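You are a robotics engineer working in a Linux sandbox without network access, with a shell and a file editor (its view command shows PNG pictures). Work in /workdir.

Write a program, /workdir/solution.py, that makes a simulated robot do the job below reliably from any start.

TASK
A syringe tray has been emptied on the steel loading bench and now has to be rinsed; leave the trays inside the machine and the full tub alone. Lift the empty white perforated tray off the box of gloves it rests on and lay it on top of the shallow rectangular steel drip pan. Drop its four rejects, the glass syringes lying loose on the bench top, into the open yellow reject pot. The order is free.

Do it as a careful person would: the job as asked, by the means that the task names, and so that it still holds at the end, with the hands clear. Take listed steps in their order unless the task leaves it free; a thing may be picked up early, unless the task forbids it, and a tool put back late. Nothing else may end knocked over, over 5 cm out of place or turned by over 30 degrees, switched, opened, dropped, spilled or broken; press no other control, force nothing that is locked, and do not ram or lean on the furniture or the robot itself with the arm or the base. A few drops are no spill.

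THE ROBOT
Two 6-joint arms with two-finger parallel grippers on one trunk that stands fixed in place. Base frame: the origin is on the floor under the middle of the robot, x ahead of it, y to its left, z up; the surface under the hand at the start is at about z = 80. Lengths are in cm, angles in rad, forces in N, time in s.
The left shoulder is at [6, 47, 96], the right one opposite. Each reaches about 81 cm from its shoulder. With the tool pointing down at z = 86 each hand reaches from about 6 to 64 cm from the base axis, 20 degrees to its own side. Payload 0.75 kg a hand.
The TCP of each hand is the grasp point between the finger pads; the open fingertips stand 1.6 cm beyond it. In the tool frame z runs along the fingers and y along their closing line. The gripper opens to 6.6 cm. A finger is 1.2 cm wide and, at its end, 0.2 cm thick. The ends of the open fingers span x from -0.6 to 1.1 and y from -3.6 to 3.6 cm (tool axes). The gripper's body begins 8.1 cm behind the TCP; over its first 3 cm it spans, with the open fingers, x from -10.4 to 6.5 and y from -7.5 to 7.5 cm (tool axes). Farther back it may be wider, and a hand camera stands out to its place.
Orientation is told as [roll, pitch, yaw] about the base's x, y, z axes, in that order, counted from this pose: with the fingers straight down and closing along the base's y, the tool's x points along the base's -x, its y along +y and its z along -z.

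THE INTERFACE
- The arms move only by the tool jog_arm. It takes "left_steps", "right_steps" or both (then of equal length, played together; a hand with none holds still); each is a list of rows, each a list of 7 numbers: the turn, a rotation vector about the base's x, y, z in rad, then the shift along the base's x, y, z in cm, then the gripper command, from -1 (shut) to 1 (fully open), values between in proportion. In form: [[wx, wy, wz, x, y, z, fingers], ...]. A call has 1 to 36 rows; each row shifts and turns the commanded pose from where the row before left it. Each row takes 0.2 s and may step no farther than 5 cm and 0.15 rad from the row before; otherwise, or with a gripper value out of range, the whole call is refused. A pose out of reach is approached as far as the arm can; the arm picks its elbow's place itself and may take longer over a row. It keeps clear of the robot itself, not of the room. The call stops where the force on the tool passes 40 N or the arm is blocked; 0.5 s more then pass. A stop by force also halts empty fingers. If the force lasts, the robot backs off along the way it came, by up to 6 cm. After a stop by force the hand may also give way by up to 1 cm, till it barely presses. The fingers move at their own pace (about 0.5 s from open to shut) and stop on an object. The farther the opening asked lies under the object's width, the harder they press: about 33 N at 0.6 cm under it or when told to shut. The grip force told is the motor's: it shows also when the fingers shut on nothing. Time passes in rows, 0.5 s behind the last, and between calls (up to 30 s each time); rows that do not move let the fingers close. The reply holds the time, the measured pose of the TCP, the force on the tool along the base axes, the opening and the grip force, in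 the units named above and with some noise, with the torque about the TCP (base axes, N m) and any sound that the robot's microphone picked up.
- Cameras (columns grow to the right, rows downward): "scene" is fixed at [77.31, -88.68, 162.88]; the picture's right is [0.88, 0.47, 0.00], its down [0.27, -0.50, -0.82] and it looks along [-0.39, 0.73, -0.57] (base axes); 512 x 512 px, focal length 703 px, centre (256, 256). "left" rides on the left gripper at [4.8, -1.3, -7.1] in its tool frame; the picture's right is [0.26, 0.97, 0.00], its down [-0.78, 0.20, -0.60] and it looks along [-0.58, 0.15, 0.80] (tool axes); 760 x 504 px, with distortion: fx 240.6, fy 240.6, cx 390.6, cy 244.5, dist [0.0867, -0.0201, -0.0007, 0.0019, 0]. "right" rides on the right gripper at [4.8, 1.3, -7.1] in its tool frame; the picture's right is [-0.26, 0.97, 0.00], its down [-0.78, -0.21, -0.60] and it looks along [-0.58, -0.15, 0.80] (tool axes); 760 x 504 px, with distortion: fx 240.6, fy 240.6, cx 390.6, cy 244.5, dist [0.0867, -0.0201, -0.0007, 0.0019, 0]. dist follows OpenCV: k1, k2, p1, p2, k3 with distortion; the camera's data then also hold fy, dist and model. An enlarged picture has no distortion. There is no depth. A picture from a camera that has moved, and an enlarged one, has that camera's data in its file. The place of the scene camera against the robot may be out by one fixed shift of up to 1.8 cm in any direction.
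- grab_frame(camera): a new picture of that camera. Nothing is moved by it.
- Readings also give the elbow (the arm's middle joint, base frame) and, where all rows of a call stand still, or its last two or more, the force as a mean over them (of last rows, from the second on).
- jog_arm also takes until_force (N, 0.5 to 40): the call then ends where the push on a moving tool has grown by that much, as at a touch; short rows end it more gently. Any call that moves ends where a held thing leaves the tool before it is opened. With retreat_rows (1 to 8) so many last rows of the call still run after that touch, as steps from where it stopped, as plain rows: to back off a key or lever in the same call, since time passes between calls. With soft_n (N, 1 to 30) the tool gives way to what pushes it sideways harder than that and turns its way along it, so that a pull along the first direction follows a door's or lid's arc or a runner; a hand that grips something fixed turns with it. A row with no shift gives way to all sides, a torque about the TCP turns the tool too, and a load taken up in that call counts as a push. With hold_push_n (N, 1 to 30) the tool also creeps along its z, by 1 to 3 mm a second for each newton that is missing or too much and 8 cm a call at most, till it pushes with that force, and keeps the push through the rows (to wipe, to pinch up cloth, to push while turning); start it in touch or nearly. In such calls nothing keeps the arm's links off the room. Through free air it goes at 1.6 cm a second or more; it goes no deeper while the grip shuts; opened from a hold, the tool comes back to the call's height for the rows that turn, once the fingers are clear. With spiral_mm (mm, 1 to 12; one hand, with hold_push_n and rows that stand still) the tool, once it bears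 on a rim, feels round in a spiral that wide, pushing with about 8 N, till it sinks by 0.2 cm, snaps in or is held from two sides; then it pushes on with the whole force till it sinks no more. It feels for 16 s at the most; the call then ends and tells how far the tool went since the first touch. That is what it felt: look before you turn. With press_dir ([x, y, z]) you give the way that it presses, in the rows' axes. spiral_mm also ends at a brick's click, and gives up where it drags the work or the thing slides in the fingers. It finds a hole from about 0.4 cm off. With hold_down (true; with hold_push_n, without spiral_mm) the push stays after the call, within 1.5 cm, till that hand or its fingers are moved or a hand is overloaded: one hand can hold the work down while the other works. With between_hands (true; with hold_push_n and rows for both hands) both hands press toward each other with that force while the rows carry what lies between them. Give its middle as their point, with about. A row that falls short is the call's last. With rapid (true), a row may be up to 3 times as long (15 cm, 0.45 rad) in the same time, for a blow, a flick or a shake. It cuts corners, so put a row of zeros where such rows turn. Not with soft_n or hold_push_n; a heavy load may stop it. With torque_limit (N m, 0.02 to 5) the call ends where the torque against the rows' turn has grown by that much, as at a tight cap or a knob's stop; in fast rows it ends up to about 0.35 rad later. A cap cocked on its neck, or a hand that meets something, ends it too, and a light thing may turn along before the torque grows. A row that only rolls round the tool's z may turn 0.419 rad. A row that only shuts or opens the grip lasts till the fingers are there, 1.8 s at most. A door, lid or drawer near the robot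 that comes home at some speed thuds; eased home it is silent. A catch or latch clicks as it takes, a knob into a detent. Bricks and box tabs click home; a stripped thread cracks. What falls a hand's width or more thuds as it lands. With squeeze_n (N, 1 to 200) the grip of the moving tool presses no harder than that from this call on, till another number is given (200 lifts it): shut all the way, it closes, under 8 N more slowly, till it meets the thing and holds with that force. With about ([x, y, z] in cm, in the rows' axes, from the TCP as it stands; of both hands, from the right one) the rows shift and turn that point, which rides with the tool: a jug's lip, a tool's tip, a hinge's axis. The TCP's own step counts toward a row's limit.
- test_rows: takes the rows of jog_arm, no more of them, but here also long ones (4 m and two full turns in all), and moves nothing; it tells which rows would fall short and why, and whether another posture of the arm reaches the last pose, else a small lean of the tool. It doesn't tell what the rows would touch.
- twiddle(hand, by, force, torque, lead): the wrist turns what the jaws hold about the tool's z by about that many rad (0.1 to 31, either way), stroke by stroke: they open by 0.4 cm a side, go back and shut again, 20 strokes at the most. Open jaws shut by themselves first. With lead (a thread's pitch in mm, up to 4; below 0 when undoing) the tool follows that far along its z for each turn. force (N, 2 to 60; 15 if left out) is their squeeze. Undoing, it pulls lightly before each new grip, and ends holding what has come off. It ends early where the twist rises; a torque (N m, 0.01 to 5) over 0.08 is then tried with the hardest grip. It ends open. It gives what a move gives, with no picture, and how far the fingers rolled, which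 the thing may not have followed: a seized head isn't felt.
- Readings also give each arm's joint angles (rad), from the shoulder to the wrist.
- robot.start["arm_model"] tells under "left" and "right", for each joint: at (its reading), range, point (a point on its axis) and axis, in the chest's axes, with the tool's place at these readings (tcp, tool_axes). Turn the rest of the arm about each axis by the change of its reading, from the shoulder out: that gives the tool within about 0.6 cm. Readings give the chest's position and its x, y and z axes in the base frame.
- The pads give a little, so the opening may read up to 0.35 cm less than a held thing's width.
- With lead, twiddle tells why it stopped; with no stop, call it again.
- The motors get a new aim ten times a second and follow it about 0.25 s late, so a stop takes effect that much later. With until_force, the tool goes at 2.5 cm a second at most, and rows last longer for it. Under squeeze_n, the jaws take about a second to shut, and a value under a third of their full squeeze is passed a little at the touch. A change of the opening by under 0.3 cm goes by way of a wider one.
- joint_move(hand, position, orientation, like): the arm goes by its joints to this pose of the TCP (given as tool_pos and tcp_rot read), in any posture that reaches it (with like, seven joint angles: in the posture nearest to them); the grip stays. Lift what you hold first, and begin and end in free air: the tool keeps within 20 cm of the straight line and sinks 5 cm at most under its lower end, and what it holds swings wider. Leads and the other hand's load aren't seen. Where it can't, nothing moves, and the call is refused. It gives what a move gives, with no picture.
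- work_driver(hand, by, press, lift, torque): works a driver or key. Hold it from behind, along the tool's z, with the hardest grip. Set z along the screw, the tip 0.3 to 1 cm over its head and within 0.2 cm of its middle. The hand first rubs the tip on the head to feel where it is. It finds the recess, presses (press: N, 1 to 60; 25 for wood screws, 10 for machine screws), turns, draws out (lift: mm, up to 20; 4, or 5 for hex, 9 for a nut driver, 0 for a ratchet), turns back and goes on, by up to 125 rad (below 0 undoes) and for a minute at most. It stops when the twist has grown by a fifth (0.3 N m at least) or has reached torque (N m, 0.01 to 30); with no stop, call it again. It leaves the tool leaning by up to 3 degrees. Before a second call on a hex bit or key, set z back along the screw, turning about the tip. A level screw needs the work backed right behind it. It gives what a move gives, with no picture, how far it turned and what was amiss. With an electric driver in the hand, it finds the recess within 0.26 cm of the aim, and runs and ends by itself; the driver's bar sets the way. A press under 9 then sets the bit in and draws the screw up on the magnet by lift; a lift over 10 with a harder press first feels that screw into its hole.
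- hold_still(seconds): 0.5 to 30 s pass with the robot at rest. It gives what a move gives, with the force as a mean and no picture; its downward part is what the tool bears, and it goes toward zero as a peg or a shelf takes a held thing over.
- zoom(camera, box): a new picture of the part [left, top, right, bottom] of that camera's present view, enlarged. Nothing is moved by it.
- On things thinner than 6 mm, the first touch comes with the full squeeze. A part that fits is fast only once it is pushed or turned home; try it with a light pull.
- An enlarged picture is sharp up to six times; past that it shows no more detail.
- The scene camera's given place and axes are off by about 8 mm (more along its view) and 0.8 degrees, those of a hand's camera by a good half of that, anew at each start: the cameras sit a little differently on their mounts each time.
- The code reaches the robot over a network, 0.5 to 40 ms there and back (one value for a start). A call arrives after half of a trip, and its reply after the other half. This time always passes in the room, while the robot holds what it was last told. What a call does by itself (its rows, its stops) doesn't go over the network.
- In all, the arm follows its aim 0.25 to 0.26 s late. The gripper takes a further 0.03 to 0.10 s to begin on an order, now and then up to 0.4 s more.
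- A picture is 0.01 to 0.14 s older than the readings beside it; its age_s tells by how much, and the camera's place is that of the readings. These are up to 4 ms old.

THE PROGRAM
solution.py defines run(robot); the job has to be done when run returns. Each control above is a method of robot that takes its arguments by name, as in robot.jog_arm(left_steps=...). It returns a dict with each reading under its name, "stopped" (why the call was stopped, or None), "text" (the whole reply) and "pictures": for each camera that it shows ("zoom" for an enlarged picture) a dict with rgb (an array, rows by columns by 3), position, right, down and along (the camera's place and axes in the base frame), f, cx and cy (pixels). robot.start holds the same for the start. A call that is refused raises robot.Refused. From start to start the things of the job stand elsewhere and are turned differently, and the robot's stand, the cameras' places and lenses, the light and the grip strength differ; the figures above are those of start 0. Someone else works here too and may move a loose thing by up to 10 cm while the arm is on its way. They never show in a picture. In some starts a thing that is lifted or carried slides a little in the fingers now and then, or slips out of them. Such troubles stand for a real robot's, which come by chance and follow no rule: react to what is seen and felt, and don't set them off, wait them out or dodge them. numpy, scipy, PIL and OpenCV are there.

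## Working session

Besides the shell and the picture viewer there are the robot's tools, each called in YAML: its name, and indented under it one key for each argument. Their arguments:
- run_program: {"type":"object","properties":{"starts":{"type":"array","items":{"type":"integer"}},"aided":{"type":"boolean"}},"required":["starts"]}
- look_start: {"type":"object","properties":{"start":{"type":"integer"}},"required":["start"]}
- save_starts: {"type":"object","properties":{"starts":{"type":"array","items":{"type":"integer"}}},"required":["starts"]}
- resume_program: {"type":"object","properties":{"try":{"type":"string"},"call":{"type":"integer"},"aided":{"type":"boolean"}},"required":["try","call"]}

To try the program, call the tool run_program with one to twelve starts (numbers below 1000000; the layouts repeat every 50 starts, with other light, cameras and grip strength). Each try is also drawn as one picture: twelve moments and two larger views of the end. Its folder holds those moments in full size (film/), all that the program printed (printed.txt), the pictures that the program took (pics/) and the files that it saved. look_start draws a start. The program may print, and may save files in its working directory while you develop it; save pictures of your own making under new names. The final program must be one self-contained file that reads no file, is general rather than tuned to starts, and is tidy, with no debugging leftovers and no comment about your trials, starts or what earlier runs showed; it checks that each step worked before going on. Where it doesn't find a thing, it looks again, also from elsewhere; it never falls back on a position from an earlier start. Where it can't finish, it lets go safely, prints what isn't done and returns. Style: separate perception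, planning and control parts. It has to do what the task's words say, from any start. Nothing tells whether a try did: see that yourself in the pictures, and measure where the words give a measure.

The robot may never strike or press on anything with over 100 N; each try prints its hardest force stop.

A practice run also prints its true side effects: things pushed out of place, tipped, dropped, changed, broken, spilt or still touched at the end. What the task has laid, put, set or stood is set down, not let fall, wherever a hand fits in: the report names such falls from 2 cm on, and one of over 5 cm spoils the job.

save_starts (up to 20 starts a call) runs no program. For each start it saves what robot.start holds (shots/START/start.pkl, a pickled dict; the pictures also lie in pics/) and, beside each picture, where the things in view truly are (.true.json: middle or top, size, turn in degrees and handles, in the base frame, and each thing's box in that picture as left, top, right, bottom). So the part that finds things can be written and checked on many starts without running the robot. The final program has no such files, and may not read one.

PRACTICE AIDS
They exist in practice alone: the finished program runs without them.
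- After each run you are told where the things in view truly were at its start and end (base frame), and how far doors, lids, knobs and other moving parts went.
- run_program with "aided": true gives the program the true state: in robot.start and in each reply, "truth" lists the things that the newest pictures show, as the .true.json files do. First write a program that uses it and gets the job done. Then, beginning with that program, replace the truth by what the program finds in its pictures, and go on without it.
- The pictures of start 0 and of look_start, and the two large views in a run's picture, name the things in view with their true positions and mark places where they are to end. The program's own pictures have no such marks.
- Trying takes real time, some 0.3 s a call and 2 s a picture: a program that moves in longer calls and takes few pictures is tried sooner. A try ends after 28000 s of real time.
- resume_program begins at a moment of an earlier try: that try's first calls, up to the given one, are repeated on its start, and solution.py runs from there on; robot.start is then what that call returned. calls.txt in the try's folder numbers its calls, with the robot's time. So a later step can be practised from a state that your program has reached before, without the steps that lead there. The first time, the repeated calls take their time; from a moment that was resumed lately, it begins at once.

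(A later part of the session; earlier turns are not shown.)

```bash
cd /workdir/dev; wc -l src/*.py; cat build.sh; cat src/a_geom.py src/b_cam.py
```

```text
  118 src/a_geom.py
   86 src/b_cam.py
  123 src/c_tray.py
   72 src/d_syringe.py
   52 src/e_pot.py
   74 src/f_pan.py
   70 src/k_kin.py
   71 src/l_room.py
  105 src/m_plan.py
   93 src/n_trayplan.py
  122 src/p_arm.py
  104 src/q_place.py
  189 src/r_syringes.py
  243 src/s_tray.py
   14 src/x_debug.py
 1536 total
#!/bin/bash
cd /workdir/dev
if [ "$1" = final ]; then cat src/[a-w]_*.py | grep -v '#dbg$' > ../solution.py; else cat src/[a-x]_*.py $1 > ../solution.py; fi
python3 -c "import ast;ast.parse(open('/workdir/solution.py').read())" && wc -l ../solution.py
import itertools

import cv2
import numpy as np
from scipy.optimize import least_squares, minimize
from scipy.spatial import cKDTree
from scipy.spatial.transform import Rotation

# Lengths are in cm and angles in rad. A pose is a 4 x 4 matrix in the base frame.
BENCH_Z = 80.0
BOX_HALF, BOX_HEIGHT = np.array([10.75, 6.1]), 6.6
PAN_HALF, PAN_HEIGHT = np.array([8.5, 10.0]), 2.8
POT_RADIUS, POT_FOOT_RADIUS, POT_HEIGHT = 5.4, 4.35, 11.7
TRAY_HALF, TRAY_FLANGE, TRAY_HEIGHT = np.array([10.6, 12.0]), np.array([1.17, 1.75]), 1.9
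HOLE_GRID, HOLE_PITCH = np.array([16, 20]), np.array([1.16, 1.01])
SYRINGE_LENGTH, SYRINGE_Z = 7.6, BENCH_Z + 0.45
STAND_EDGE = np.array([17.0, 83.5])
FINGER_TIP = 1.6
FULL_OPENING = 6.6
HOVER, HOVER_OPENING, DROP_OPENING = 6.0, 5.6, 2.2
PINCH_DEPTH, PINCH_MARGIN, PINCH_DIP = 4.9, 0.45, np.radians(12)
PINCH_STEPS = (8, 7.5), (7.5, 0), (PINCH_MARGIN, 0)
FINGER_GAP = 2.2
FRAME_DOUBT = 6.0
BARREL_WIDTH = 0.67
LAYING_TILT, RELEASE_DIP = np.radians(11), np.radians(26)
WRIST_DOWN, WRIST_UP = np.eye(6)[4], -np.eye(6)[4]
PARKED = np.array([-0.3, -0.4, 2.2, 0.0, 0.0, 0.0])
ALL_THINGS = ("bench", "stand", "pot", "pan", "box", "tray")
BESIDE_TRAY = ALL_THINGS[:-1]
REJECTS = 4
WORK_CENTRE, WORK_HALF = np.array([48.0, 0.0]), np.array([32.0, 48.0])
HANDOVER_XY, HANDOVER_Z = np.array([50.0, 0.0]), BENCH_Z + 24
EMPTY_WIDTH = 0.25
GRASP_STYLES = list(itertools.product((0, np.pi), np.radians([0, -15, 15, -30, 30]),
                                      np.radians([0, -8, 8, -16, 16]), np.radians([0, -15, 15])))
UP = np.array([0.0, 0.0, 1.0])
TOOL_DOWN = np.diag([-1.0, 1.0, -1.0])


# --------------------------------------------------------------------------- geometry

def turn(vector):
    return Rotation.from_rotvec(np.asarray(vector, float)).as_matrix()


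def turn_vector(matrix):
    return Rotation.from_matrix(matrix).as_rotvec()


def make_pose(position, axes=np.eye(3)):
    pose = np.eye(4)
    pose[:3, :3], pose[:3, 3] = axes, position
    return pose


def flat_pose(xy, z, yaw=0.0):
    return make_pose([xy[0], xy[1], z], turn(yaw * UP))


def shifted(pose, shift):
    return make_pose(pose[:3, 3] + shift, pose[:3, :3])


def turned_about(pose, point, vector):
    axes = turn(vector)
    return make_pose(point - axes @ point, axes) @ pose


def transform(pose, points):
    return np.asarray(points, float) @ pose[:3, :3].T + pose[:3, 3]


def inverse(pose):
    return np.linalg.inv(pose)


def length(vector):
    return np.linalg.norm(vector, axis=-1)


def heading(azimuth):
    return np.array([np.cos(azimuth), np.sin(azimuth), 0.0])


def azimuth_of(vector):
    return np.arctan2(vector[1], vector[0])


def wrap(angle, period=2 * np.pi):
    return (angle + period / 2) % period - period / 2


def tilt_of(pose):
    return np.arccos(np.clip(pose[2, 2], -1, 1))


def levelling(normal):
    """The smallest rotation that turns a normal upright."""
    axis = np.cross(normal, UP)
    return turn(axis * np.arctan2(length(axis), normal[2]) / max(length(axis), 1e-9))


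def tool_axes(azimuth, dip, roll=0.0):
    """Tool pointing along azimuth, dip under the horizon; at roll 0 its fingers close level."""
    return turn(azimuth * UP) @ turn([0, dip - np.pi / 2, 0]) @ TOOL_DOWN @ turn(roll * UP)


def pose_gap(start, end):
    """The shift and the rotation vector that lead from one pose to another."""
    return end[:3, 3] - start[:3, 3], turn_vector(end[:3, :3] @ start[:3, :3].T)


def nudged(pose, shift, rotation):
    """A pose shifted, and turned about its own origin."""
    return make_pose(pose[:3, 3] + shift, turn(rotation) @ pose[:3, :3])


# --------------------------------------------------------------------------- perception

class Camera:
    """A picture with the pose and the lens of the camera that took it."""

    def __init__(self, picture):
        self.rgb = np.asarray(picture["rgb"])[..., :3].astype(np.float32)
        u, _, vt = np.linalg.svd(np.array([picture[k] for k in ("right", "down", "along")], float).T)
        self.pose = make_pose(picture["position"], u @ vt)
        self.focal = np.array([picture["f"], picture.get("fy", picture["f"])], float)
        self.centre = np.array([picture["cx"], picture["cy"]], float)
        self.dist = np.array(picture.get("dist", np.zeros(5)), float)
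        self.size = np.array(self.rgb.shape[1::-1])

    def project(self, points):
        """Pixels of points; those behind or far beside the camera get a negative column."""
        local = transform(inverse(self.pose), points)
        depth = np.maximum(local[..., 2], 1e-3)
        x, y = local[..., 0] / depth, local[..., 1] / depth
        beside = x * x + y * y > 3.5
        x, y = np.where(beside, 0, x), np.where(beside, 0, y)
        r2 = x * x + y * y
        k1, k2, p1, p2, k3 = self.dist
        gain = 1 + r2 * (k1 + r2 * (k2 + r2 * k3))
        pixels = np.stack([x * gain + 2 * p1 * x * y + p2 * (r2 + 2 * x * x),
                           y * gain + 2 * p2 * x * y + p1 * (r2 + 2 * y * y)], -1) * self.focal + self.centre
        return np.where(beside[..., None], -1e4, pixels)

    def rays(self, pixels):
        """Unit sight lines through pixels, in the base frame."""
        flat = cv2.undistortPoints(((pixels - self.centre) / self.focal)[:, None], np.eye(3), self.dist)[:, 0]
        rays = np.c_[flat, np.ones(len(flat))] @ self.pose[:3, :3].T
        return rays / length(rays)[:, None]

    def sees(self, points):
        pixels = self.project(points)
        return np.all((pixels >= 1) & (pixels <= self.size - 2), axis=-1)

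    def sample(self, points, image=None):
        """Values of the picture (or of an image of its size) at a 2-D array of points."""
        pixels = (self.project(points) - 0.5).astype(np.float32)
        return cv2.remap(self.rgb if image is None else image, pixels, None, cv2.INTER_LINEAR,
                         borderMode=cv2.BORDER_REPLICATE)


class PlanView:
    """A picture redrawn on the x-y plane of a pose, at `scale` pixels a cm."""

    def __init__(self, camera, plane, half, scale):
        self.plane, self.scale = plane, scale
        self.half = np.broadcast_to(np.asarray(half, float), 2)
        x, y = np.meshgrid(*[np.arange(-h, h, 1 / scale) for h in self.half])
        self.points = transform(plane, np.stack([x, y, np.zeros_like(x)], -1))
        self.rgb = camera.sample(self.points)
        self.seen = camera.sees(self.points)
        self.grey = self.rgb.mean(axis=2)

    def blur(self, image, sigma):
        return cv2.GaussianBlur(image, (0, 0), sigma * self.scale)

    def local(self, pixels):
        return np.asarray(pixels, float) / self.scale - self.half

    def world(self, local):
        local = np.atleast_2d(local)
        return transform(self.plane, np.c_[local, np.zeros(len(local))])

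    def read(self, image, local):
        pixels = ((np.asarray(local) + self.half) * self.scale).astype(np.float32)
        return cv2.remap(image, pixels.reshape(1, -1, 2), None, cv2.INTER_LINEAR)[0]


def peaks(score, radius, least):
    """Local maxima of an image as (column, row), to a fraction of a pixel, strongest first."""
    top = (score >= cv2.dilate(score, np.ones((2 * radius + 1,) * 2, np.uint8))) & (score > least)
    row, col = np.nonzero(top[1:-1, 1:-1])
    order = np.argsort(-score[row + 1, col + 1])
    row, col = row[order] + 1, col[order] + 1

    def offset(before, after):
        return 0.5 * (after - before) / np.maximum(2 * score[row, col] - before - after, 1e-9)

    return np.c_[col + offset(score[row, col - 1], score[row, col + 1]),
                 row + offset(score[row - 1, col], score[row + 1, col])]
```

```bash
cd /workdir/dev; cat src/c_tray.py
```

```text
def tray_holes():
    """Grid numbers of the tray's holes: every other node of the grid."""
    nodes = np.indices(HOLE_GRID).reshape(2, -1).T
    return nodes[nodes.sum(axis=1) % 2 == 1]


def hole_places(numbers):
    return np.c_[(numbers - (HOLE_GRID - 1) / 2) * HOLE_PITCH, np.zeros(len(numbers))]


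def hole_contrast(view):
    """How much darker each place of a plan view is than the ring around it."""
    core, ring = view.blur(view.grey, 0.25), view.blur(view.grey, 0.6)
    return np.where(view.seen, (ring - core) / (ring + 30), 0).astype(np.float32)


def grow_lattice(spots, seed, tree):
    """Numbers the spots that continue the staggered grid around a seed; None if there is none."""
    distance, near = tree.query(spots[seed], 5)
    if distance[1] < 1.0 or distance[4] > 2.1:
        return None
    arms = spots[near[1:]] - spots[seed]
    order = np.argsort(np.arctan2(arms[:, 1], arms[:, 0]))
    if length(arms[order[:2]] + arms[order[2:]]).max() > 0.2:
        return None
    members = np.r_[seed, near[1:][order]]
    numbers = np.array([[0, 0], [1, 1], [-1, 1], [-1, -1], [1, -1]], float)
    for _ in range(12):
        if len(members) < 15:
            affine = np.linalg.lstsq(np.c_[spots[members], np.ones(len(members))], numbers, rcond=None)[0]
            mapping = np.vstack([affine.T, [0, 0, 1]])
        else:
            mapping = cv2.findHomography(spots[members], numbers)[0]
        if mapping is None:
            return None
        mapped = cv2.perspectiveTransform(spots[None], mapping)[0]
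        diagonal = np.array([[1, 1], [1, -1]])
        nodes = np.round(mapped @ diagonal / 2) @ diagonal
        good = (length(mapped - nodes) < 0.22) & (cKDTree(numbers).query(nodes)[0] < 3.2)
        if good.sum() < 5:
            return None
        members, numbers = np.nonzero(good)[0], nodes[good]
    return members, numbers


def fit_grid_pose(camera, model, seen, plane):
    """Pose of flat model points, given where their sight lines cross a nearby plane."""
    local = transform(inverse(plane), seen)[:, :2]
    a, b = model[:, :2] - model[:, :2].mean(axis=0), local - local.mean(axis=0)
    yaw = np.arctan2((a[:, 0] * b[:, 1] - a[:, 1] * b[:, 0]).sum(), (a * b).sum())
    start = plane @ flat_pose(local.mean(axis=0) - (turn(yaw * UP) @ model.mean(axis=0))[:2], 0, yaw)
    eye, to_plane = transform(inverse(plane), camera.pose[:3, 3]), inverse(plane) @ start

    def misfit(step):
        rays = transform(to_plane @ make_pose(step[:3], turn(step[3:])), model) - eye
        return (eye[:2] - rays[:, :2] * eye[2] / rays[:, 2:] - local).ravel()

    fit = least_squares(misfit, np.zeros(6), loss="cauchy", f_scale=0.03, x_scale=[1, 1, 1, 0.1, 0.1, 0.1])
    return start @ make_pose(fit.x[:3], turn(fit.x[3:])), np.median(length(fit.fun.reshape(-1, 2)))


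def locate_grid(camera, view, spots, numbers):
    """Pose of the tray's top face from a numbered patch of its holes."""
    fits = []
    for nodes in (numbers, numbers @ np.array([[0, 1], [-1, 0]])):
        nodes = nodes - nodes[np.argmin(length(nodes - nodes.mean(axis=0)))] + [7, 10]
        pose, misfit = fit_grid_pose(camera, hole_places(nodes), view.world(spots), view.plane)
        fits.append((tilt_of(inverse(view.plane) @ pose) + 3 * misfit, pose))
    patch = min(fits, key=lambda fit: fit[0])[1]
    view = PlanView(camera, patch, 24, 8)
    contrast = hole_contrast(view)
    holes = hole_places(tray_holes())[:, :2]
    bright = view.blur(view.grey, 0.25) > 0.75 * np.percentile(view.read(view.grey, holes + [HOLE_PITCH[0], 0]), 75)
    evidence = np.where(bright & view.seen & (contrast < 0.04), -0.1, np.clip(contrast, 0, 0.15)).astype(np.float32)
    shifts = [np.array([i, j]) * HOLE_PITCH for i in range(-7, 8) for j in range(-9, 10) if (i + j) % 2 == 0]
    shift = max(shifts, key=lambda s: view.read(evidence, holes + s).sum())
    pose = patch @ flat_pose(shift, 0)
    spots = view.local(peaks(contrast, 4, 0.07))
    distance, nearest = cKDTree(holes + shift).query(spots)
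    good = distance < 0.25
    if good.sum() < 30 or view.read(evidence, holes + shift).sum() < 3:
        return None
    pose, misfit = fit_grid_pose(camera, hole_places(tray_holes())[nearest[good]], view.world(spots[good]), pose)
    return (pose, good.sum()) if misfit < 0.08 else None


def find_tray(camera, guess, half=20):
    """Pose of the tray's top face (y along its length), sought about the plane of a guess."""
    if transform(inverse(guess), camera.pose[:3, 3])[2] < 1.5:
        return None
    view = PlanView(camera, guess, half, 8)
    spots = view.local(peaks(hole_contrast(view), 4, 0.07))
    if len(spots) < 30:
        return None
    tree, tried = cKDTree(spots), np.zeros(len(spots), bool)
    for seed in np.argsort(length(spots)):
        lattice = None if tried[seed] else grow_lattice(spots, seed, tree)
        if lattice is None or len(lattice[0]) < 25:
            continue
        tried[lattice[0]] = True
        found = locate_grid(camera, view, spots[lattice[0]], lattice[1])
        if found is not None:
            pose = found[0]
            return pose @ flat_pose([0, 0], 0, np.pi * (pose[:3, 0] @ guess[:3, 0] < 0))
    return None



def find_fingertip(camera, tray, expected):
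    """How far the dark tip of a finger on the tray's top face lies from that of an expected tool pose; None if unseen."""
    grasp = inverse(tray) @ expected
    along, tip = heading(azimuth_of(grasp[:3, 2]))[:2], transform(grasp, [0.25, 0, FINGER_TIP])[:2]
    view = PlanView(camera, tray @ flat_pose(tip, 0), 3.0, 10)
    places = transform(inverse(tray), view.points)[..., :2]
    face = ((cKDTree(hole_places(tray_holes())[:, :2]).query(places)[0] > 0.62)
            & np.all(np.abs(places) < TRAY_HALF - TRAY_FLANGE - 0.5, axis=-1))
    dark = places[face & (view.grey < 0.62 * np.percentile(view.grey[face], 80))] - tip
    if len(dark) < 15:
        return None
    depth = np.percentile(dark @ along, 99)
    end = dark[dark @ along > depth - 0.8].mean(axis=0)
    return tray[:3, :2] @ (end + (depth - end @ along) * along)
```

```bash
cd /workdir/dev; cat src/s_tray.py
```

```text
class TrayJob:
    """Brings the tray from its box onto the drip pan."""

    def __init__(self, place):
        self.place, self.layout = place, place.layout
        self.holder = None
        self.finished = False
        self.tries = {"left": 0, "right": 0}
        self.finger_gap = FINGER_GAP

    def run(self):
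        """Works until the tray is seen on the pan, or too many steps have failed."""
        for _ in range(7):
            if self.place.attempt(self.next_step):
                self.finished = True
                return
        if self.holder is not None:
            self.place.attempt(self.put_back)

    def next_step(self):
        """Carries on from wherever the tray is, until it lies on the pan."""
        if self.holder is None:
            self.place.park_free_arms()
            self.place.find_tray()
            if self.lies_on_pan():
                return
            self.pick()
        self.track()
        plans = {side: plan_laying(arm.kinematics, self.layout, side, self.finger_gap) for side, arm in self.place.arms.items()}
        costs = {side: plan[0] + (side != self.holder.side) for side, plan in plans.items() if plan}
        if not costs:
            raise Setback("no arm can reach the pan with the tray")
        side = min(costs, key=costs.get)
        if side != self.holder.side:
            self.hand_over()
        self.lay(plans[side][1])
        self.place.find_tray()
        show("final tray", self.layout.tray)  #dbg
        if not self.lies_on_pan():
            raise Setback("the tray does not lie well on the pan")

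    def lies_on_pan(self):
        tray, pan = self.layout.tray, self.layout.pan
        return pan is not None and length(tray[:2, 3] - pan[:2, 3]) < 3.5 and rests_at(tray, pan[2, 3])

    def sight(self, guess):
        """The tray as the fixed camera sees it near a guess (None if it does not), and the picture."""
        camera = self.place.overview(guess[:3, 3], 20)
        tray = find_tray(camera, guess)
        show("scene tray", tray)  #dbg
        return tray, camera

    def track(self):
        """Checks the hold on the tray and corrects the holding arm's pose by where the tray is seen."""
        arm = self.holder
        if arm.width < EMPTY_WIDTH:
            self.holder = None
            arm.grip(FULL_OPENING)
            raise Setback("the tray is not between the fingers")
        seen, camera = self.sight(held_tray(arm.pose, arm.side))
        if seen is not None:
            arm.learn_pose(tray_grasp(seen, arm.side))
            print('      err', arm.error[0], np.degrees(arm.error[1]), 'tip', find_fingertip(camera, seen, arm.pose))  #dbg
        self.layout.tray = held_tray(arm.pose, arm.side)

    def approach(self, arm, view, before, around):
        """Brings open fingers around the tray's corner, after a look at it with the hand's camera."""
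        tray = self.layout.tray
        arm.park(self.layout, WRIST_UP)
        arm.opening = FULL_OPENING
        for higher in (0, 2.5):
            arm.travel(shifted(view, higher * UP), self.layout, ALL_THINGS)
            now, _ = self.sight(tray)
            if self.place.pot_has_moved() or (now is not None and length(now[:3, 3] - tray[:3, 3]) > 1.5):
                raise Setback("things have been moved")
            seen = find_tray(arm.look(), tray)
            show("hand tray", seen)  #dbg
            if seen is not None and length(seen[:3, 3] - tray[:3, 3]) < FRAME_DOUBT + 2:
                arm.learn_pose(tray @ inverse(seen) @ arm.pose)
                print('      err', arm.error[0], np.degrees(arm.error[1]))  #dbg
                break
        else:
            raise Setback(f"the {arm.side} hand's camera does not see the tray")
        arm.settle(before, 0.4)
        try:
            arm.follow([nudged(before, 0.6 * pose_gap(before, around)[0], np.zeros(3))], 1.2)
            arm.settle(around, 0.3, 1)
        except Setback:
            arm.follow([before], 1.5)
            raise
        arm.look()  #dbg

    def squeeze(self, arm):
        """Pinches the tray's corner, and takes hold anew if the upper fingertip is seen too far in or out."""
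        for tries_left in (2, 1, 0):
            start = arm.pose
            arm.grip(0, 4, squeeze_n=200)
            if arm.width < 0.6 * TRAY_HEIGHT:
                arm.grip(FULL_OPENING)
                arm.follow([backed(arm.pose, 8)], 1.5)
                raise Setback("the fingers missed the tray")
            tray, camera = self.sight(self.layout.tray)
            if tray is None or not tries_left:
                return
            aim = tray_grasp(tray, arm.side, back=PINCH_MARGIN)
            offset = find_fingertip(camera, tray, aim)
            print('      tip', offset, None if offset is None else offset @ aim[:3, 2])  #dbg
            if offset is None or (abs(offset @ aim[:3, 2]) < PINCH_MARGIN + 0.15 and length(offset) < 1.2):
                return
            arm.grip(FULL_OPENING)
            arm.settle(shifted(start, -offset), 0.2, 1)

    def pitch(self, arm, start, end, openings):
        """Turns the hand about the tray's corner while the grip goes from one opening to another."""
        shift, rotation = pose_gap(start, end)
        for shares in np.arange(1, 10).reshape(3, 3) / 9:
            arm.follow([nudged(start, share * shift, share * rotation) for share in shares], 0.6,
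                       np.interp(shares, (0, 1), openings))

    def pick(self):
        """Takes the resting tray by a corner and lifts it."""
        tray = self.layout.tray
        on_box = tray[2, 3] > BENCH_Z + BOX_HEIGHT
        if on_box:
            self.layout.box = flat_pose(tray[:2, 3], BENCH_Z + BOX_HEIGHT, azimuth_of(tray[:3, 0]))
        if self.layout.pan is None or length(tray[:2, 3] - self.layout.pan[:2, 3]) > 16:
            self.place.find_pan()
        self.place.pot_has_moved()
        side = plan_tray_pick({side: arm.kinematics for side, arm in self.place.arms.items()}, self.layout, self.tries)
        print("   tray plan", side)  #dbg
        if side is None:
            raise Setback("the arms cannot get at both the tray and the pan")
        self.tries[side] += 1
        arm = self.place.arms[side]
        view, before, around = pinch_poses(self.layout, side)
        self.approach(arm, view, before, around)
        if not on_box:
            self.pitch(arm, around, laying_poses(self.layout.pan, side, tray)[0], (FULL_OPENING, TRAY_HEIGHT))
        self.squeeze(arm)
        self.holder = arm
        level = flat_pose(tray[:2, 3], tray[2, 3], azimuth_of(tray[:3, 0]))
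        arm.follow([shifted(arm.pose, 4 * UP), *[tray_grasp(shifted(level, up * UP), side) for up in (9, 12)]], 1.2)
        self.track()
        arm.settle(tray_grasp(shifted(level, (HANDOVER_Z - level[2, 3]) * UP), side), 1)

    def carry(self, tray):
        """Brings the held tray to a pose."""
        arm = self.holder
        load = transform(held_tray(np.eye(4), arm.side), TRAY_BODY)
        arm.travel(tray_grasp(tray, arm.side), self.layout, BESIDE_TRAY, load, 2.5)
        self.track()

    def hand_over(self):
        """Passes the tray to the other hand, which takes the other near corner."""
        giver, taker = self.holder, self.place.other(self.holder)
        giver.follow([tray_grasp(flat_pose(HANDOVER_XY, HANDOVER_Z), giver.side)], 2)
        self.track()
        self.approach(taker, *[tray_grasp(self.layout.tray, taker.side, 0, back, up) for back, up in PINCH_STEPS])
        self.squeeze(taker)
        self.holder = taker
        giver.grip(FULL_OPENING, 4)
        giver.follow([backed(giver.pose, 8)], 1.5)
        giver.park(self.layout)
        self.track()

    def pan_has_moved(self):
        """Looks for the pan under the held tray; unless it shows in its place, looks again with the tray aside."""
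        before, over_pan = self.layout.pan, self.layout.tray
        for look, tolerance in ((self.place.overview, 1.0), (self.holder.look, 1.5)):
            pan = find_pan(look(), before[:3, 3], (12, 12), over_pan)
            show("pan under tray", pan)  #dbg
            if pan is not None and length(pan[:3, 3] - before[:3, 3]) < tolerance:
                return False
        self.carry(flat_pose([50, 25 if self.holder.side == "left" else -30], HANDOVER_Z + 6))
        self.place.find_pan()
        if length(self.layout.pan[:3, 3] - before[:3, 3]) > 0.8:
            return True
        self.carry(over_pan)
        return False

    def lay(self, rest):
        """Lowers the tray onto the pan, lets its near edge down and draws the fingers out along the bench."""
        arm = self.holder
        touch, release, clear = laying_poses(self.layout.pan, arm.side, rest)
        show("rest", rest)  #dbg
        self.carry(held_tray(shifted(touch, 11 * UP), arm.side))
        if self.pan_has_moved() or self.place.pot_has_moved():
            raise Setback("things have been moved")
        for height in (4, 1.5, 0.2):
            arm.follow([shifted(touch, height * UP)], 1)
            self.track()
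        on_bench = dict(hold_push_n=2, press_dir=(-UP).tolist())
        try:
            self.pitch(arm, touch, release, (TRAY_HEIGHT, FULL_OPENING))
            arm.grip(FULL_OPENING, 5, **on_bench)
            arm.look()  #dbg
            seen, _ = self.sight(rest)
            if seen is not None and not rests_at(seen, self.layout.pan[2, 3]):
                raise Setback("the tray does not come to rest on the pan")
        except Setback:
            self.finger_gap += 0.8
            self.pitch(arm, arm.pose, touch, (min(arm.width, FULL_OPENING), TRAY_HEIGHT))
            arm.grip(0, 4, squeeze_n=200)
            arm.follow([shifted(touch, 11 * UP)], 1.2)
            raise
        self.holder, self.layout.tray = None, rest
        clear = shifted(arm.pose, clear[:3, 3] - release[:3, 3])
        if not self.place.attempt(arm.follow, [clear], 0.6, **on_bench):
            arm.follow([shifted(clear, 0.3 * UP)], 1)
        arm.follow([shifted(arm.pose, 7 * UP)], 2)
        arm.park(self.layout)

    def put_back(self):
        """Sets the held tray down on its box again."""
        home = shifted(self.layout.box, TRAY_HEIGHT * UP)
        if self.holder.kinematics.solve(tray_grasp(home, self.holder.side), WRIST_UP) is None:
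            self.hand_over()
        arm = self.holder
        self.carry(shifted(home, 10 * UP))
        for height in (3, 0.3):
            arm.follow([tray_grasp(shifted(home, height * UP), arm.side)], 1)
            self.track()
        self.holder, self.layout.tray = None, home
        arm.grip(FULL_OPENING, 4)
        arm.follow([backed(arm.pose, 8)], 1.5)


def run(robot):
    place = Workplace(robot)
    for step in (place.survey_tray, place.find_pan, place.find_pot):
        place.attempt(step)
    syringes, tray = SyringeJob(place), TrayJob(place)
    syringes.run()
    tray.run()
    if not syringes.finished and tray.holder is None:
        syringes.run()
    place.attempt(place.park_free_arms)
    if not syringes.finished:
        print(f"Not done: only {syringes.done} of the {REJECTS} syringes are known to be in the pot.")
    if not tray.finished:
        print("Not done: the tray does not lie on the drip pan.")
    if syringes.finished and tray.finished:
        print("Done.")
```

```bash
cd /workdir/dev; cat src/k_kin.py src/l_room.py src/m_plan.py src/n_trayplan.py
```

```text
# --------------------------------------------------------------------------- planning

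class Kinematics:
    """Closed-form kinematics of one arm, elbow up, with its sizes taken from the arm model."""

    STRAIGHT = np.array([[0.0, 0.0, 1.0], [0.0, 1.0, 0.0], [-1.0, 0.0, 0.0]])
    JOINTS = [0, 1, 3, 4, 5, 6]
    LEAST_FOLD = 0.55

    def __init__(self, model, chest):
        points, tcp = np.array(model["point"], float), np.array(model["tcp"], float)
        self.shoulder = chest + points[1]
        upper_arm, forearm = points[3] - points[1], points[5] - points[3]
        self.upper_arm, self.forearm, self.hand = length(upper_arm), length(forearm), length(tcp - points[5])
        ahead = np.cross(model["axis"][1], UP)
        self.crank = np.arctan2(upper_arm @ ahead, upper_arm[2]) - model["at"][1]
        mirror = np.sign(model["axis"][0][2])
        self.signs = np.array([mirror, 1, 1, mirror, 1, mirror])
        self.limits = np.array(model["range"], float)[self.JOINTS]
        self.limits[2, 0] = max(self.limits[2, 0], self.crank + self.LEAST_FOLD)

    def frames(self, joints):
        """Elbow point, wrist point and tool pose."""
        waist, lift, elbow, twist, bend, roll = joints * self.signs
        plane = turn(waist * UP)
        elbow_at = self.shoulder + plane @ turn([0, lift + self.crank, 0]) @ (self.upper_arm * UP)
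        forearm = plane @ turn([0, lift + elbow - np.pi / 2, 0]) @ turn([twist, 0, 0])
        wrist_at = elbow_at + self.forearm * forearm[:, 0]
        axes = forearm @ turn([0, bend, 0]) @ turn([roll, 0, 0]) @ self.STRAIGHT
        return elbow_at, wrist_at, make_pose(wrist_at + self.hand * axes[:, 2], axes)

    def pose(self, joints):
        return self.frames(joints)[2]

    def postures(self, pose):
        """The joint angles that give a tool pose, with the wrist bent either way; stops not heeded."""
        wrist = pose[:3, 3] - self.hand * pose[:3, 2] - self.shoulder
        span, a, b = length(wrist), self.upper_arm, self.forearm
        if not abs(a - b) + 5 < span < a + b:
            return []
        waist = azimuth_of(wrist)
        lean = np.arccos(wrist[2] / span) - np.arccos((a * a + span * span - b * b) / (2 * a * span))
        fold = np.arccos((span * span - a * a - b * b) / (2 * a * b))
        rest = (turn(waist * UP) @ turn([0, lean + fold - np.pi / 2, 0])).T @ pose[:3, :3] @ self.STRAIGHT.T
        bend = np.arccos(np.clip(rest[0, 0], -1, 1))
        twist, roll = np.arctan2(rest[1, 0], -rest[2, 0]), np.arctan2(rest[0, 1], rest[0, 2])
        return [np.r_[waist, lean - self.crank, fold + self.crank, wrist_joints] * self.signs
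                for wrist_joints in ([twist, bend, roll], [wrap(twist + np.pi), -bend, wrap(roll + np.pi)])]

    def slack(self, joints):
        """How far the nearest joint is from its stop."""
        return min((joints - self.limits[:, 0]).min(), (self.limits[:, 1] - joints).min())

    def solve(self, pose, like, slack=0.0):
        """The posture for a pose with the wrist bent as in `like`; None if the joints do not allow it."""
        options = self.postures(pose)
        joints = options[int(like[4] < 0)] if options else None
        return joints if options and self.slack(joints) >= slack else None

    def trace(self, poses, like, slack=0.0):
        """Postures along a chain of nearby poses; None if one is out of reach or the wrist would whirl."""
        chain = []
        for pose in poses:
            joints = self.solve(pose, like, slack)
            if joints is None or (chain and np.abs(joints - chain[-1]).max() > 1.0):
                return None
            chain.append(joints)
        return chain


def block_points(x, y, z):
    """Points over the faces of a block given by three ranges."""
    ticks = [np.linspace(low, high, int((high - low) / 1.5) + 2) for low, high in (x, y, z)]
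    grid = np.stack(np.meshgrid(*ticks), -1).reshape(-1, 3)
    return grid[np.any([np.isin(grid[:, i], ticks[i][[0, -1]]) for i in range(3)], axis=0)]


def finger_points(opening):
    """Points over both fingers, in the tool frame; a finger widens and thickens from its tip."""
    points = []
    for back in np.arange(0, 9.7, 0.8):
        share = min(back / 7.3, 1)
        for x in np.linspace(-0.3 - share, 0.75 + 2.35 * share, 3):
            points += [[x, side * (opening / 2 + thickness), FINGER_TIP - back]
                       for side in (-1, 1) for thickness in (0, 0.2 + 2.2 * share)]
    return np.array(points)


GRIPPER_BODY = np.vstack([block_points((-2, 2.5), (-7.5, 7.5), (-11.2, -8.1)),
                          block_points((-3, 3), (-3, 3), (-16, -11.2)),
                          block_points((-10.4, -6), (-2.2, 2.2), (-14, -9)),
                          block_points((4, 6.5), (-2.5, 2.5), (-9, -6.8))])
TRAY_BODY = block_points(TRAY_HALF[0] * np.array([-1, 1]), TRAY_HALF[1] * np.array([-1, 1]), (-TRAY_HEIGHT, 0))
SYRINGE_BODY = block_points(SYRINGE_LENGTH / 2 * np.array([-1, 1]), (-0.4, 0.4), (-0.4, 0.4))


def block_distance(points, top, half, height):
    """Signed distance from points to a block, given the pose of its top face."""
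    local = np.abs(transform(inverse(top), points) + height / 2 * UP) - np.r_[half, height / 2]
    return length(np.maximum(local, 0)) + np.minimum(local.max(axis=1), 0)


class Layout:
    """Where the things stand, each as the pose of its top face, and how near something comes to them."""

    def __init__(self, tray=None, box=None, pan=None, pot=None):
        self.tray, self.box, self.pan, self.pot = tray, box, pan, pot

    def distance(self, name, points):
        if name == "bench":
            return points[:, 2] - BENCH_Z
        if name == "stand":
            return length(np.maximum(points[:, ::2] - STAND_EDGE, 0))
        top = getattr(self, name.split()[0])
        if top is None:
            return np.full(len(points), np.inf)
        if name in ("pot", "pot wall"):
            local = transform(inverse(top), points)
            outside = length(local[:, :2]) - POT_RADIUS
            if name == "pot wall":
                outside = np.abs(outside + 0.3) - 0.3
            return np.hypot(np.maximum(outside, 0), np.maximum(local[:, 2], 0))
        sizes = {"tray": (TRAY_HALF, TRAY_HEIGHT), "box": (BOX_HALF, BOX_HEIGHT), "pan": (PAN_HALF, PAN_HEIGHT)}
        return block_distance(points, top, *sizes[name])

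    def clearance(self, points, names):
        return min(self.distance(name, points).min() for name in names)

    def lies_open(self, point, eye):
        """Whether a point is on the stretch of bench that is worked on, with no tall thing between it and an eye."""
        return (np.all(np.abs(point[:2] - WORK_CENTRE) < WORK_HALF - [0, 8])
                and self.clearance(np.linspace(point, eye, 40), ("pot", "box", "tray")) > 0)

    def arm_clearance(self, kinematics, joints, names):
        """Least distance of the gripper's body, the wrist and the forearm from the named things."""
        elbow, wrist, tool = kinematics.frames(joints)
        knuckle = wrist + np.outer(np.linspace(-2, 3, 3), tool[:3, 2])
        return min(self.clearance(transform(tool, GRIPPER_BODY), names), self.clearance(knuckle, names) - 4.2,
                   self.clearance(np.linspace(wrist, elbow, 9), names) - 3.2)


def steps_between(start, end, size):
    """Evenly spaced joint angles after start up to end, no joint turning by more than size a step."""
    return list(np.linspace(start, end, int(np.abs(end - start).max() / size) + 2)[1:])


def plan_route(kinematics, layout, start, end, load, names):
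    """Postures from one to another, with the arm raised at the shoulder as far as it takes to pass the things."""
    def clearance(joints):
        return min(layout.arm_clearance(kinematics, joints, names),
                   layout.clearance(transform(kinematics.pose(joints), load), names))

    enough, routes = min(3.5, clearance(start) - 0.3, clearance(end) - 0.3), []
    for hops in sorted(((a, b) for a in (0, 0.12, 0.25, 0.4) for b in (0, 0.12, 0.25, 0.4)), key=sum):
        corners = [start, start - hops[0] * np.eye(6)[1], end - hops[1] * np.eye(6)[1], end]
        route = [joints for a, b in zip(corners, corners[1:]) if np.any(a != b) for joints in steps_between(a, b, 0.06)]
        routes.append((min(map(clearance, route), default=enough), route))
        if routes[-1][0] >= enough:
            break
    return max(routes, key=lambda option: option[0])[1]


def backed(pose, distance):
    """A tool pose drawn back along its fingers."""
    return shifted(pose, -distance * pose[:3, 2])


def syringe_grasp(syringe, style):
    """Tool pose with the fingertips on the bench around a syringe's barrel."""
    flip, pitch, lean, swivel = style
    axes = syringe[:3, :3] @ turn([lean, 0, 0]) @ turn([0, pitch, 0]) @ turn((flip + swivel) * UP) @ TOOL_DOWN
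    tips = transform(syringe, [-0.3, 0, 0]) + axes[:, 2] * (SYRINGE_Z - BENCH_Z) / -axes[2, 2]
    return make_pose(tips - axes @ [0.25, 0, FINGER_TIP], axes)


def plan_syringe_grasp(kinematics, layout, syringe, others, styles=GRASP_STYLES, failed=()):
    """The cost, style and opening of the best way to take a syringe; None if the arm has none."""
    names, options = ("pot", "pan", "box", "tray", "stand"), []
    for style in styles:
        grasp = syringe_grasp(syringe, style)
        chain = kinematics.trace([grasp, backed(grasp, HOVER)], WRIST_DOWN, 0.05)
        if chain is None or abs(chain[0][5]) > 2.7:
            continue
        effort = np.abs(style[1:]) @ [1.5, 5, 3] + 0.2 * abs(chain[0][5])
        effort += sum(0.5 + (old[0] == style[0]) + (old == style) for old in failed)
        room = min([layout.arm_clearance(kinematics, joints, names) for joints in chain]
                   + [layout.clearance(transform(backed(grasp, HOVER), finger_points(HOVER_OPENING)), names) + 0.5])
        for opening in (3.2, 2.2):
            fingers = transform(grasp, finger_points(opening))
            gap = min([layout.clearance(fingers, names)]
                      + [cKDTree(transform(other, SYRINGE_BODY)).query(fingers)[0].min() for other in others])
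            if room > 0.3:
                options.append((effort + 1.2 * max(0, 2.8 - room) + 2 * max(0, 1.0 - gap) + 0.3 * (opening < 3), style, opening))
    return min(options, key=lambda option: option[0], default=None)


def drop_poses(pot, held, style):
    """Tool poses to view the pot, to wait over it and to let go of a syringe in its mouth."""
    azimuth, dip, height = style
    axes = tool_axes(azimuth, dip)
    release = make_pose(pot[:3, 3] + height * UP - axes @ held[:3, 3], axes)
    above = shifted(release, max(2.0 + SYRINGE_LENGTH / 2 * abs(axes[2] @ held[:3, 0]) - height, 1) * UP)
    return backed(above, 6), above, release


def plan_drop(kinematics, layout, held):
    """The cost and style of the best way to bring a held syringe into the pot; None if it is out of reach."""
    radial, options = azimuth_of(layout.pot[:3, 3] - kinematics.shoulder), []
    for swing, dip in itertools.product(np.radians([0, -20, 20]), np.radians([80, 70, 60, 50, 42, 35])):
        for height in np.arange(-4, 3.1, 0.5):
            style = (radial + swing, dip, height)
            poses = drop_poses(layout.pot, held, style)
            chain = kinematics.trace(poses, WRIST_DOWN, 0.03)
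            if chain is None or min(joints[4] for joints in chain) < 0.15:
                continue
            room = min(layout.arm_clearance(kinematics, chain[2], ("pot", "box", "tray")),
                       layout.clearance(transform(poses[2], finger_points(DROP_OPENING)), ["pot wall"]))
            if room > 1.7:
                spare = layout.clearance(transform(poses[2] @ held, SYRINGE_BODY), ["pot wall"])
                options.append((0.3 * height + 2 * max(0, 1.8 - spare) + abs(swing), style))
                break
    return min(options, key=lambda option: option[0], default=None)


def plan_relay(giver, taker, layout, syringe, style, others):
    """The shift by which one arm can move a syringe so that the other can take it; None if there is no room."""
    options = []
    for x, y in itertools.product((2, 5), range(-8, 9, 4)):
        spot = make_pose([syringe[0, 3] + x, y, SYRINGE_Z], syringe[:3, :3])
        body = transform(spot, SYRINGE_BODY)
        room = min([layout.clearance(body, ("pot", "pan", "box", "tray"))]
                   + [cKDTree(transform(other, SYRINGE_BODY)).query(body)[0].min() for other in others])
        plans = [plan_syringe_grasp(arm, layout, spot, others, styles) for arm, styles in ((giver, [style]), (taker, GRASP_STYLES))
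                 ] if room > 2 else [None]
        if None not in plans:
            options.append((plans[0][0] + plans[1][0], spot[:3, 3] - syringe[:3, 3]))
    return min(options, key=lambda option: option[0], default=(0, None))[1]


def lookouts(side):
    """Tool poses from which a hand's camera overlooks the bench, the stretch before the robot first."""
    sign = 1 if side == "left" else -1
    return [make_pose([x, sign * y, BENCH_Z + height], tool_axes(0, np.radians(dip)))
            for x, y, height, dip in ((26, 10, 24, 95), (26, 26, 24, 95), (40, 10, 27, 90), (42, 28, 27, 90))]


def tray_grasp(tray, side, dip=0.0, back=0.0, up=0.0):
    """Tool pose that pinches the tray's near corner on a hand's own side, or one back and up from it."""
    sign = 1 if side == "left" else -1
    corner = np.r_[TRAY_HALF * [-1, sign], 0]
    inward = -corner / length(corner)
    place = corner + (PINCH_DEPTH - FINGER_TIP - back) * inward + (up - TRAY_HEIGHT / 2) * UP
    return tray @ make_pose(place, tool_axes(azimuth_of(inward), dip, -sign * np.pi / 2))


def held_tray(tool, side):
    """Pose of the tray that a hand holds by its corner."""
    return tool @ inverse(tray_grasp(np.eye(4), side))


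def rests_at(tray, height):
    """Whether the tray lies level on something of that height."""
    return tilt_of(tray) < 0.035 and abs(tray[2, 3] - TRAY_HEIGHT - height) < 0.4


def comfortable(chain):
    """Whether postures keep well away from a stretched elbow and a straight wrist."""
    return chain is not None and all(joints[2] > 1.1 and joints[4] < -0.25 for joints in chain)


def laying_poses(pan, side, rest):
    """Tool poses that lay the tray at rest: far edge on the pan's rim, near edge let down, fingers drawn out."""
    flat = tray_grasp(rest, side)
    inward = heading(azimuth_of(flat[:3, 2]))
    across = np.cross(UP, inward)
    rim = transform(pan, np.c_[pan_sides(25)[0].reshape(-1, 2), np.zeros(100)])
    under = np.all(np.abs(transform(inverse(rest), rim)[:, :2]) < TRAY_HALF - TRAY_FLANGE + 0.3, axis=1)
    touch = turned_about(flat, rim[np.argmax(rim @ inward + 100 * under)], LAYING_TILT * across)
    # The tray's corner rides down on the lower finger, which pitches about it as the grip opens.
    corner = transform(flat, [0, 0, FINGER_TIP - PINCH_DEPTH]) - TRAY_HEIGHT / 2 * UP
    release = turned_about(shifted(flat, (FULL_OPENING - TRAY_HEIGHT) / 2 * UP), corner, RELEASE_DIP * across)
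    release = shifted(release, -0.2 * UP)
    return touch, release, shifted(release, -8 * inward)


def pinch_poses(layout, side):
    """Tool poses to view the resting tray, to stand before its corner and to have the corner between the fingers."""
    if layout.tray[2, 3] > BENCH_Z + BOX_HEIGHT:
        return [tray_grasp(layout.tray, side, PINCH_DIP, back, up) for back, up in PINCH_STEPS]
    _, release, clear = laying_poses(layout.pan, side, layout.tray)
    return tray_grasp(layout.tray, side, RELEASE_DIP, 8, 7.5), clear, release


def plan_pinch(kinematics, layout, side):
    """The cost of taking the resting tray with an arm; None if it cannot."""
    poses = pinch_poses(layout, side)
    chain = kinematics.trace([*poses, tray_grasp(shifted(layout.tray, 15 * UP), side)], WRIST_UP, 0.02)
    if chain is None:
        return None
    fingers = np.vstack([transform(pose, finger_points(FULL_OPENING)) for pose in poses])
    room = min(layout.arm_clearance(kinematics, joints, ("stand", "pot", "pan", "box")) for joints in chain)
    gap = layout.clearance(fingers, ("pot", "pan", "box"))
    print('      pinch', side, round(room, 1), round(gap, 1), comfortable(chain))  #dbg
    return max(0, 4 - room) + 3 * (not comfortable(chain)) if room > 1 and gap > 0.3 else None


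def plan_laying(kinematics, layout, side, finger_gap=FINGER_GAP):
    """The cost and the resting pose of the best way for an arm to lay the tray on the pan; None if it has none."""
    names, options = ("pot", "box", "stand"), []
    for yaw, offset in itertools.product(np.radians(np.arange(-60, 61, 4)), (0, 0.8, 1.6)):
        rest = flat_pose(layout.pan[:3, 3], layout.pan[2, 3] + TRAY_HEIGHT, yaw)
        rest = shifted(rest, -offset * tray_grasp(rest, side)[:3, 2])
        touch, release, clear = laying_poses(layout.pan, side, rest)
        chain = kinematics.trace([shifted(touch, 10 * UP), touch, release, clear], WRIST_UP, 0.03)
        gap = layout.clearance(transform(release, finger_points(FULL_OPENING)), ("pan", "box"))
        if chain is None or gap < 0.5:
            continue
        outline = transform(rest, TRAY_BODY)
        room = min(layout.arm_clearance(kinematics, joints, names) for joints in chain[1:])
        margin = layout.clearance(outline, ("pot", "box"))
        cramp = max(max(0, 0.35 + joints[4]) + max(0, joints[2] - 2.5) for joints in chain)
        # The tubs stand behind the pan, so the less the tray juts out that way the better.
        jut = outline[:, 0].max() - layout.pan[0, 3] - TRAY_HALF[0]
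        skew = abs(wrap(yaw - azimuth_of(layout.pan[:3, 0]), np.pi / 2))
        if room > 1 and margin > 0.2:
            options.append((0.5 * offset + 0.25 * jut + skew + max(0, 4 - room) + max(0, 2 - margin)
                            + 2 * max(0, finger_gap - gap) + 5 * cramp, rest))
    return min(options, key=lambda option: option[0], default=None)


def plan_tray_pick(arms, layout, penalties):
    """The side that is to take the resting tray, so that it or the other can lay it; None if there is none."""
    pinches = {side: plan_pinch(kinematics, layout, side) for side, kinematics in arms.items()}
    layings = {side: plan_laying(kinematics, layout, side) for side, kinematics in arms.items()}
    options = [(pinches[a] + penalties[a] + layings[b][0] + (a != b), a)
               for a in arms for b in arms if pinches[a] is not None and layings[b] is not None]
    return min(options, default=(0, None))[1]
```

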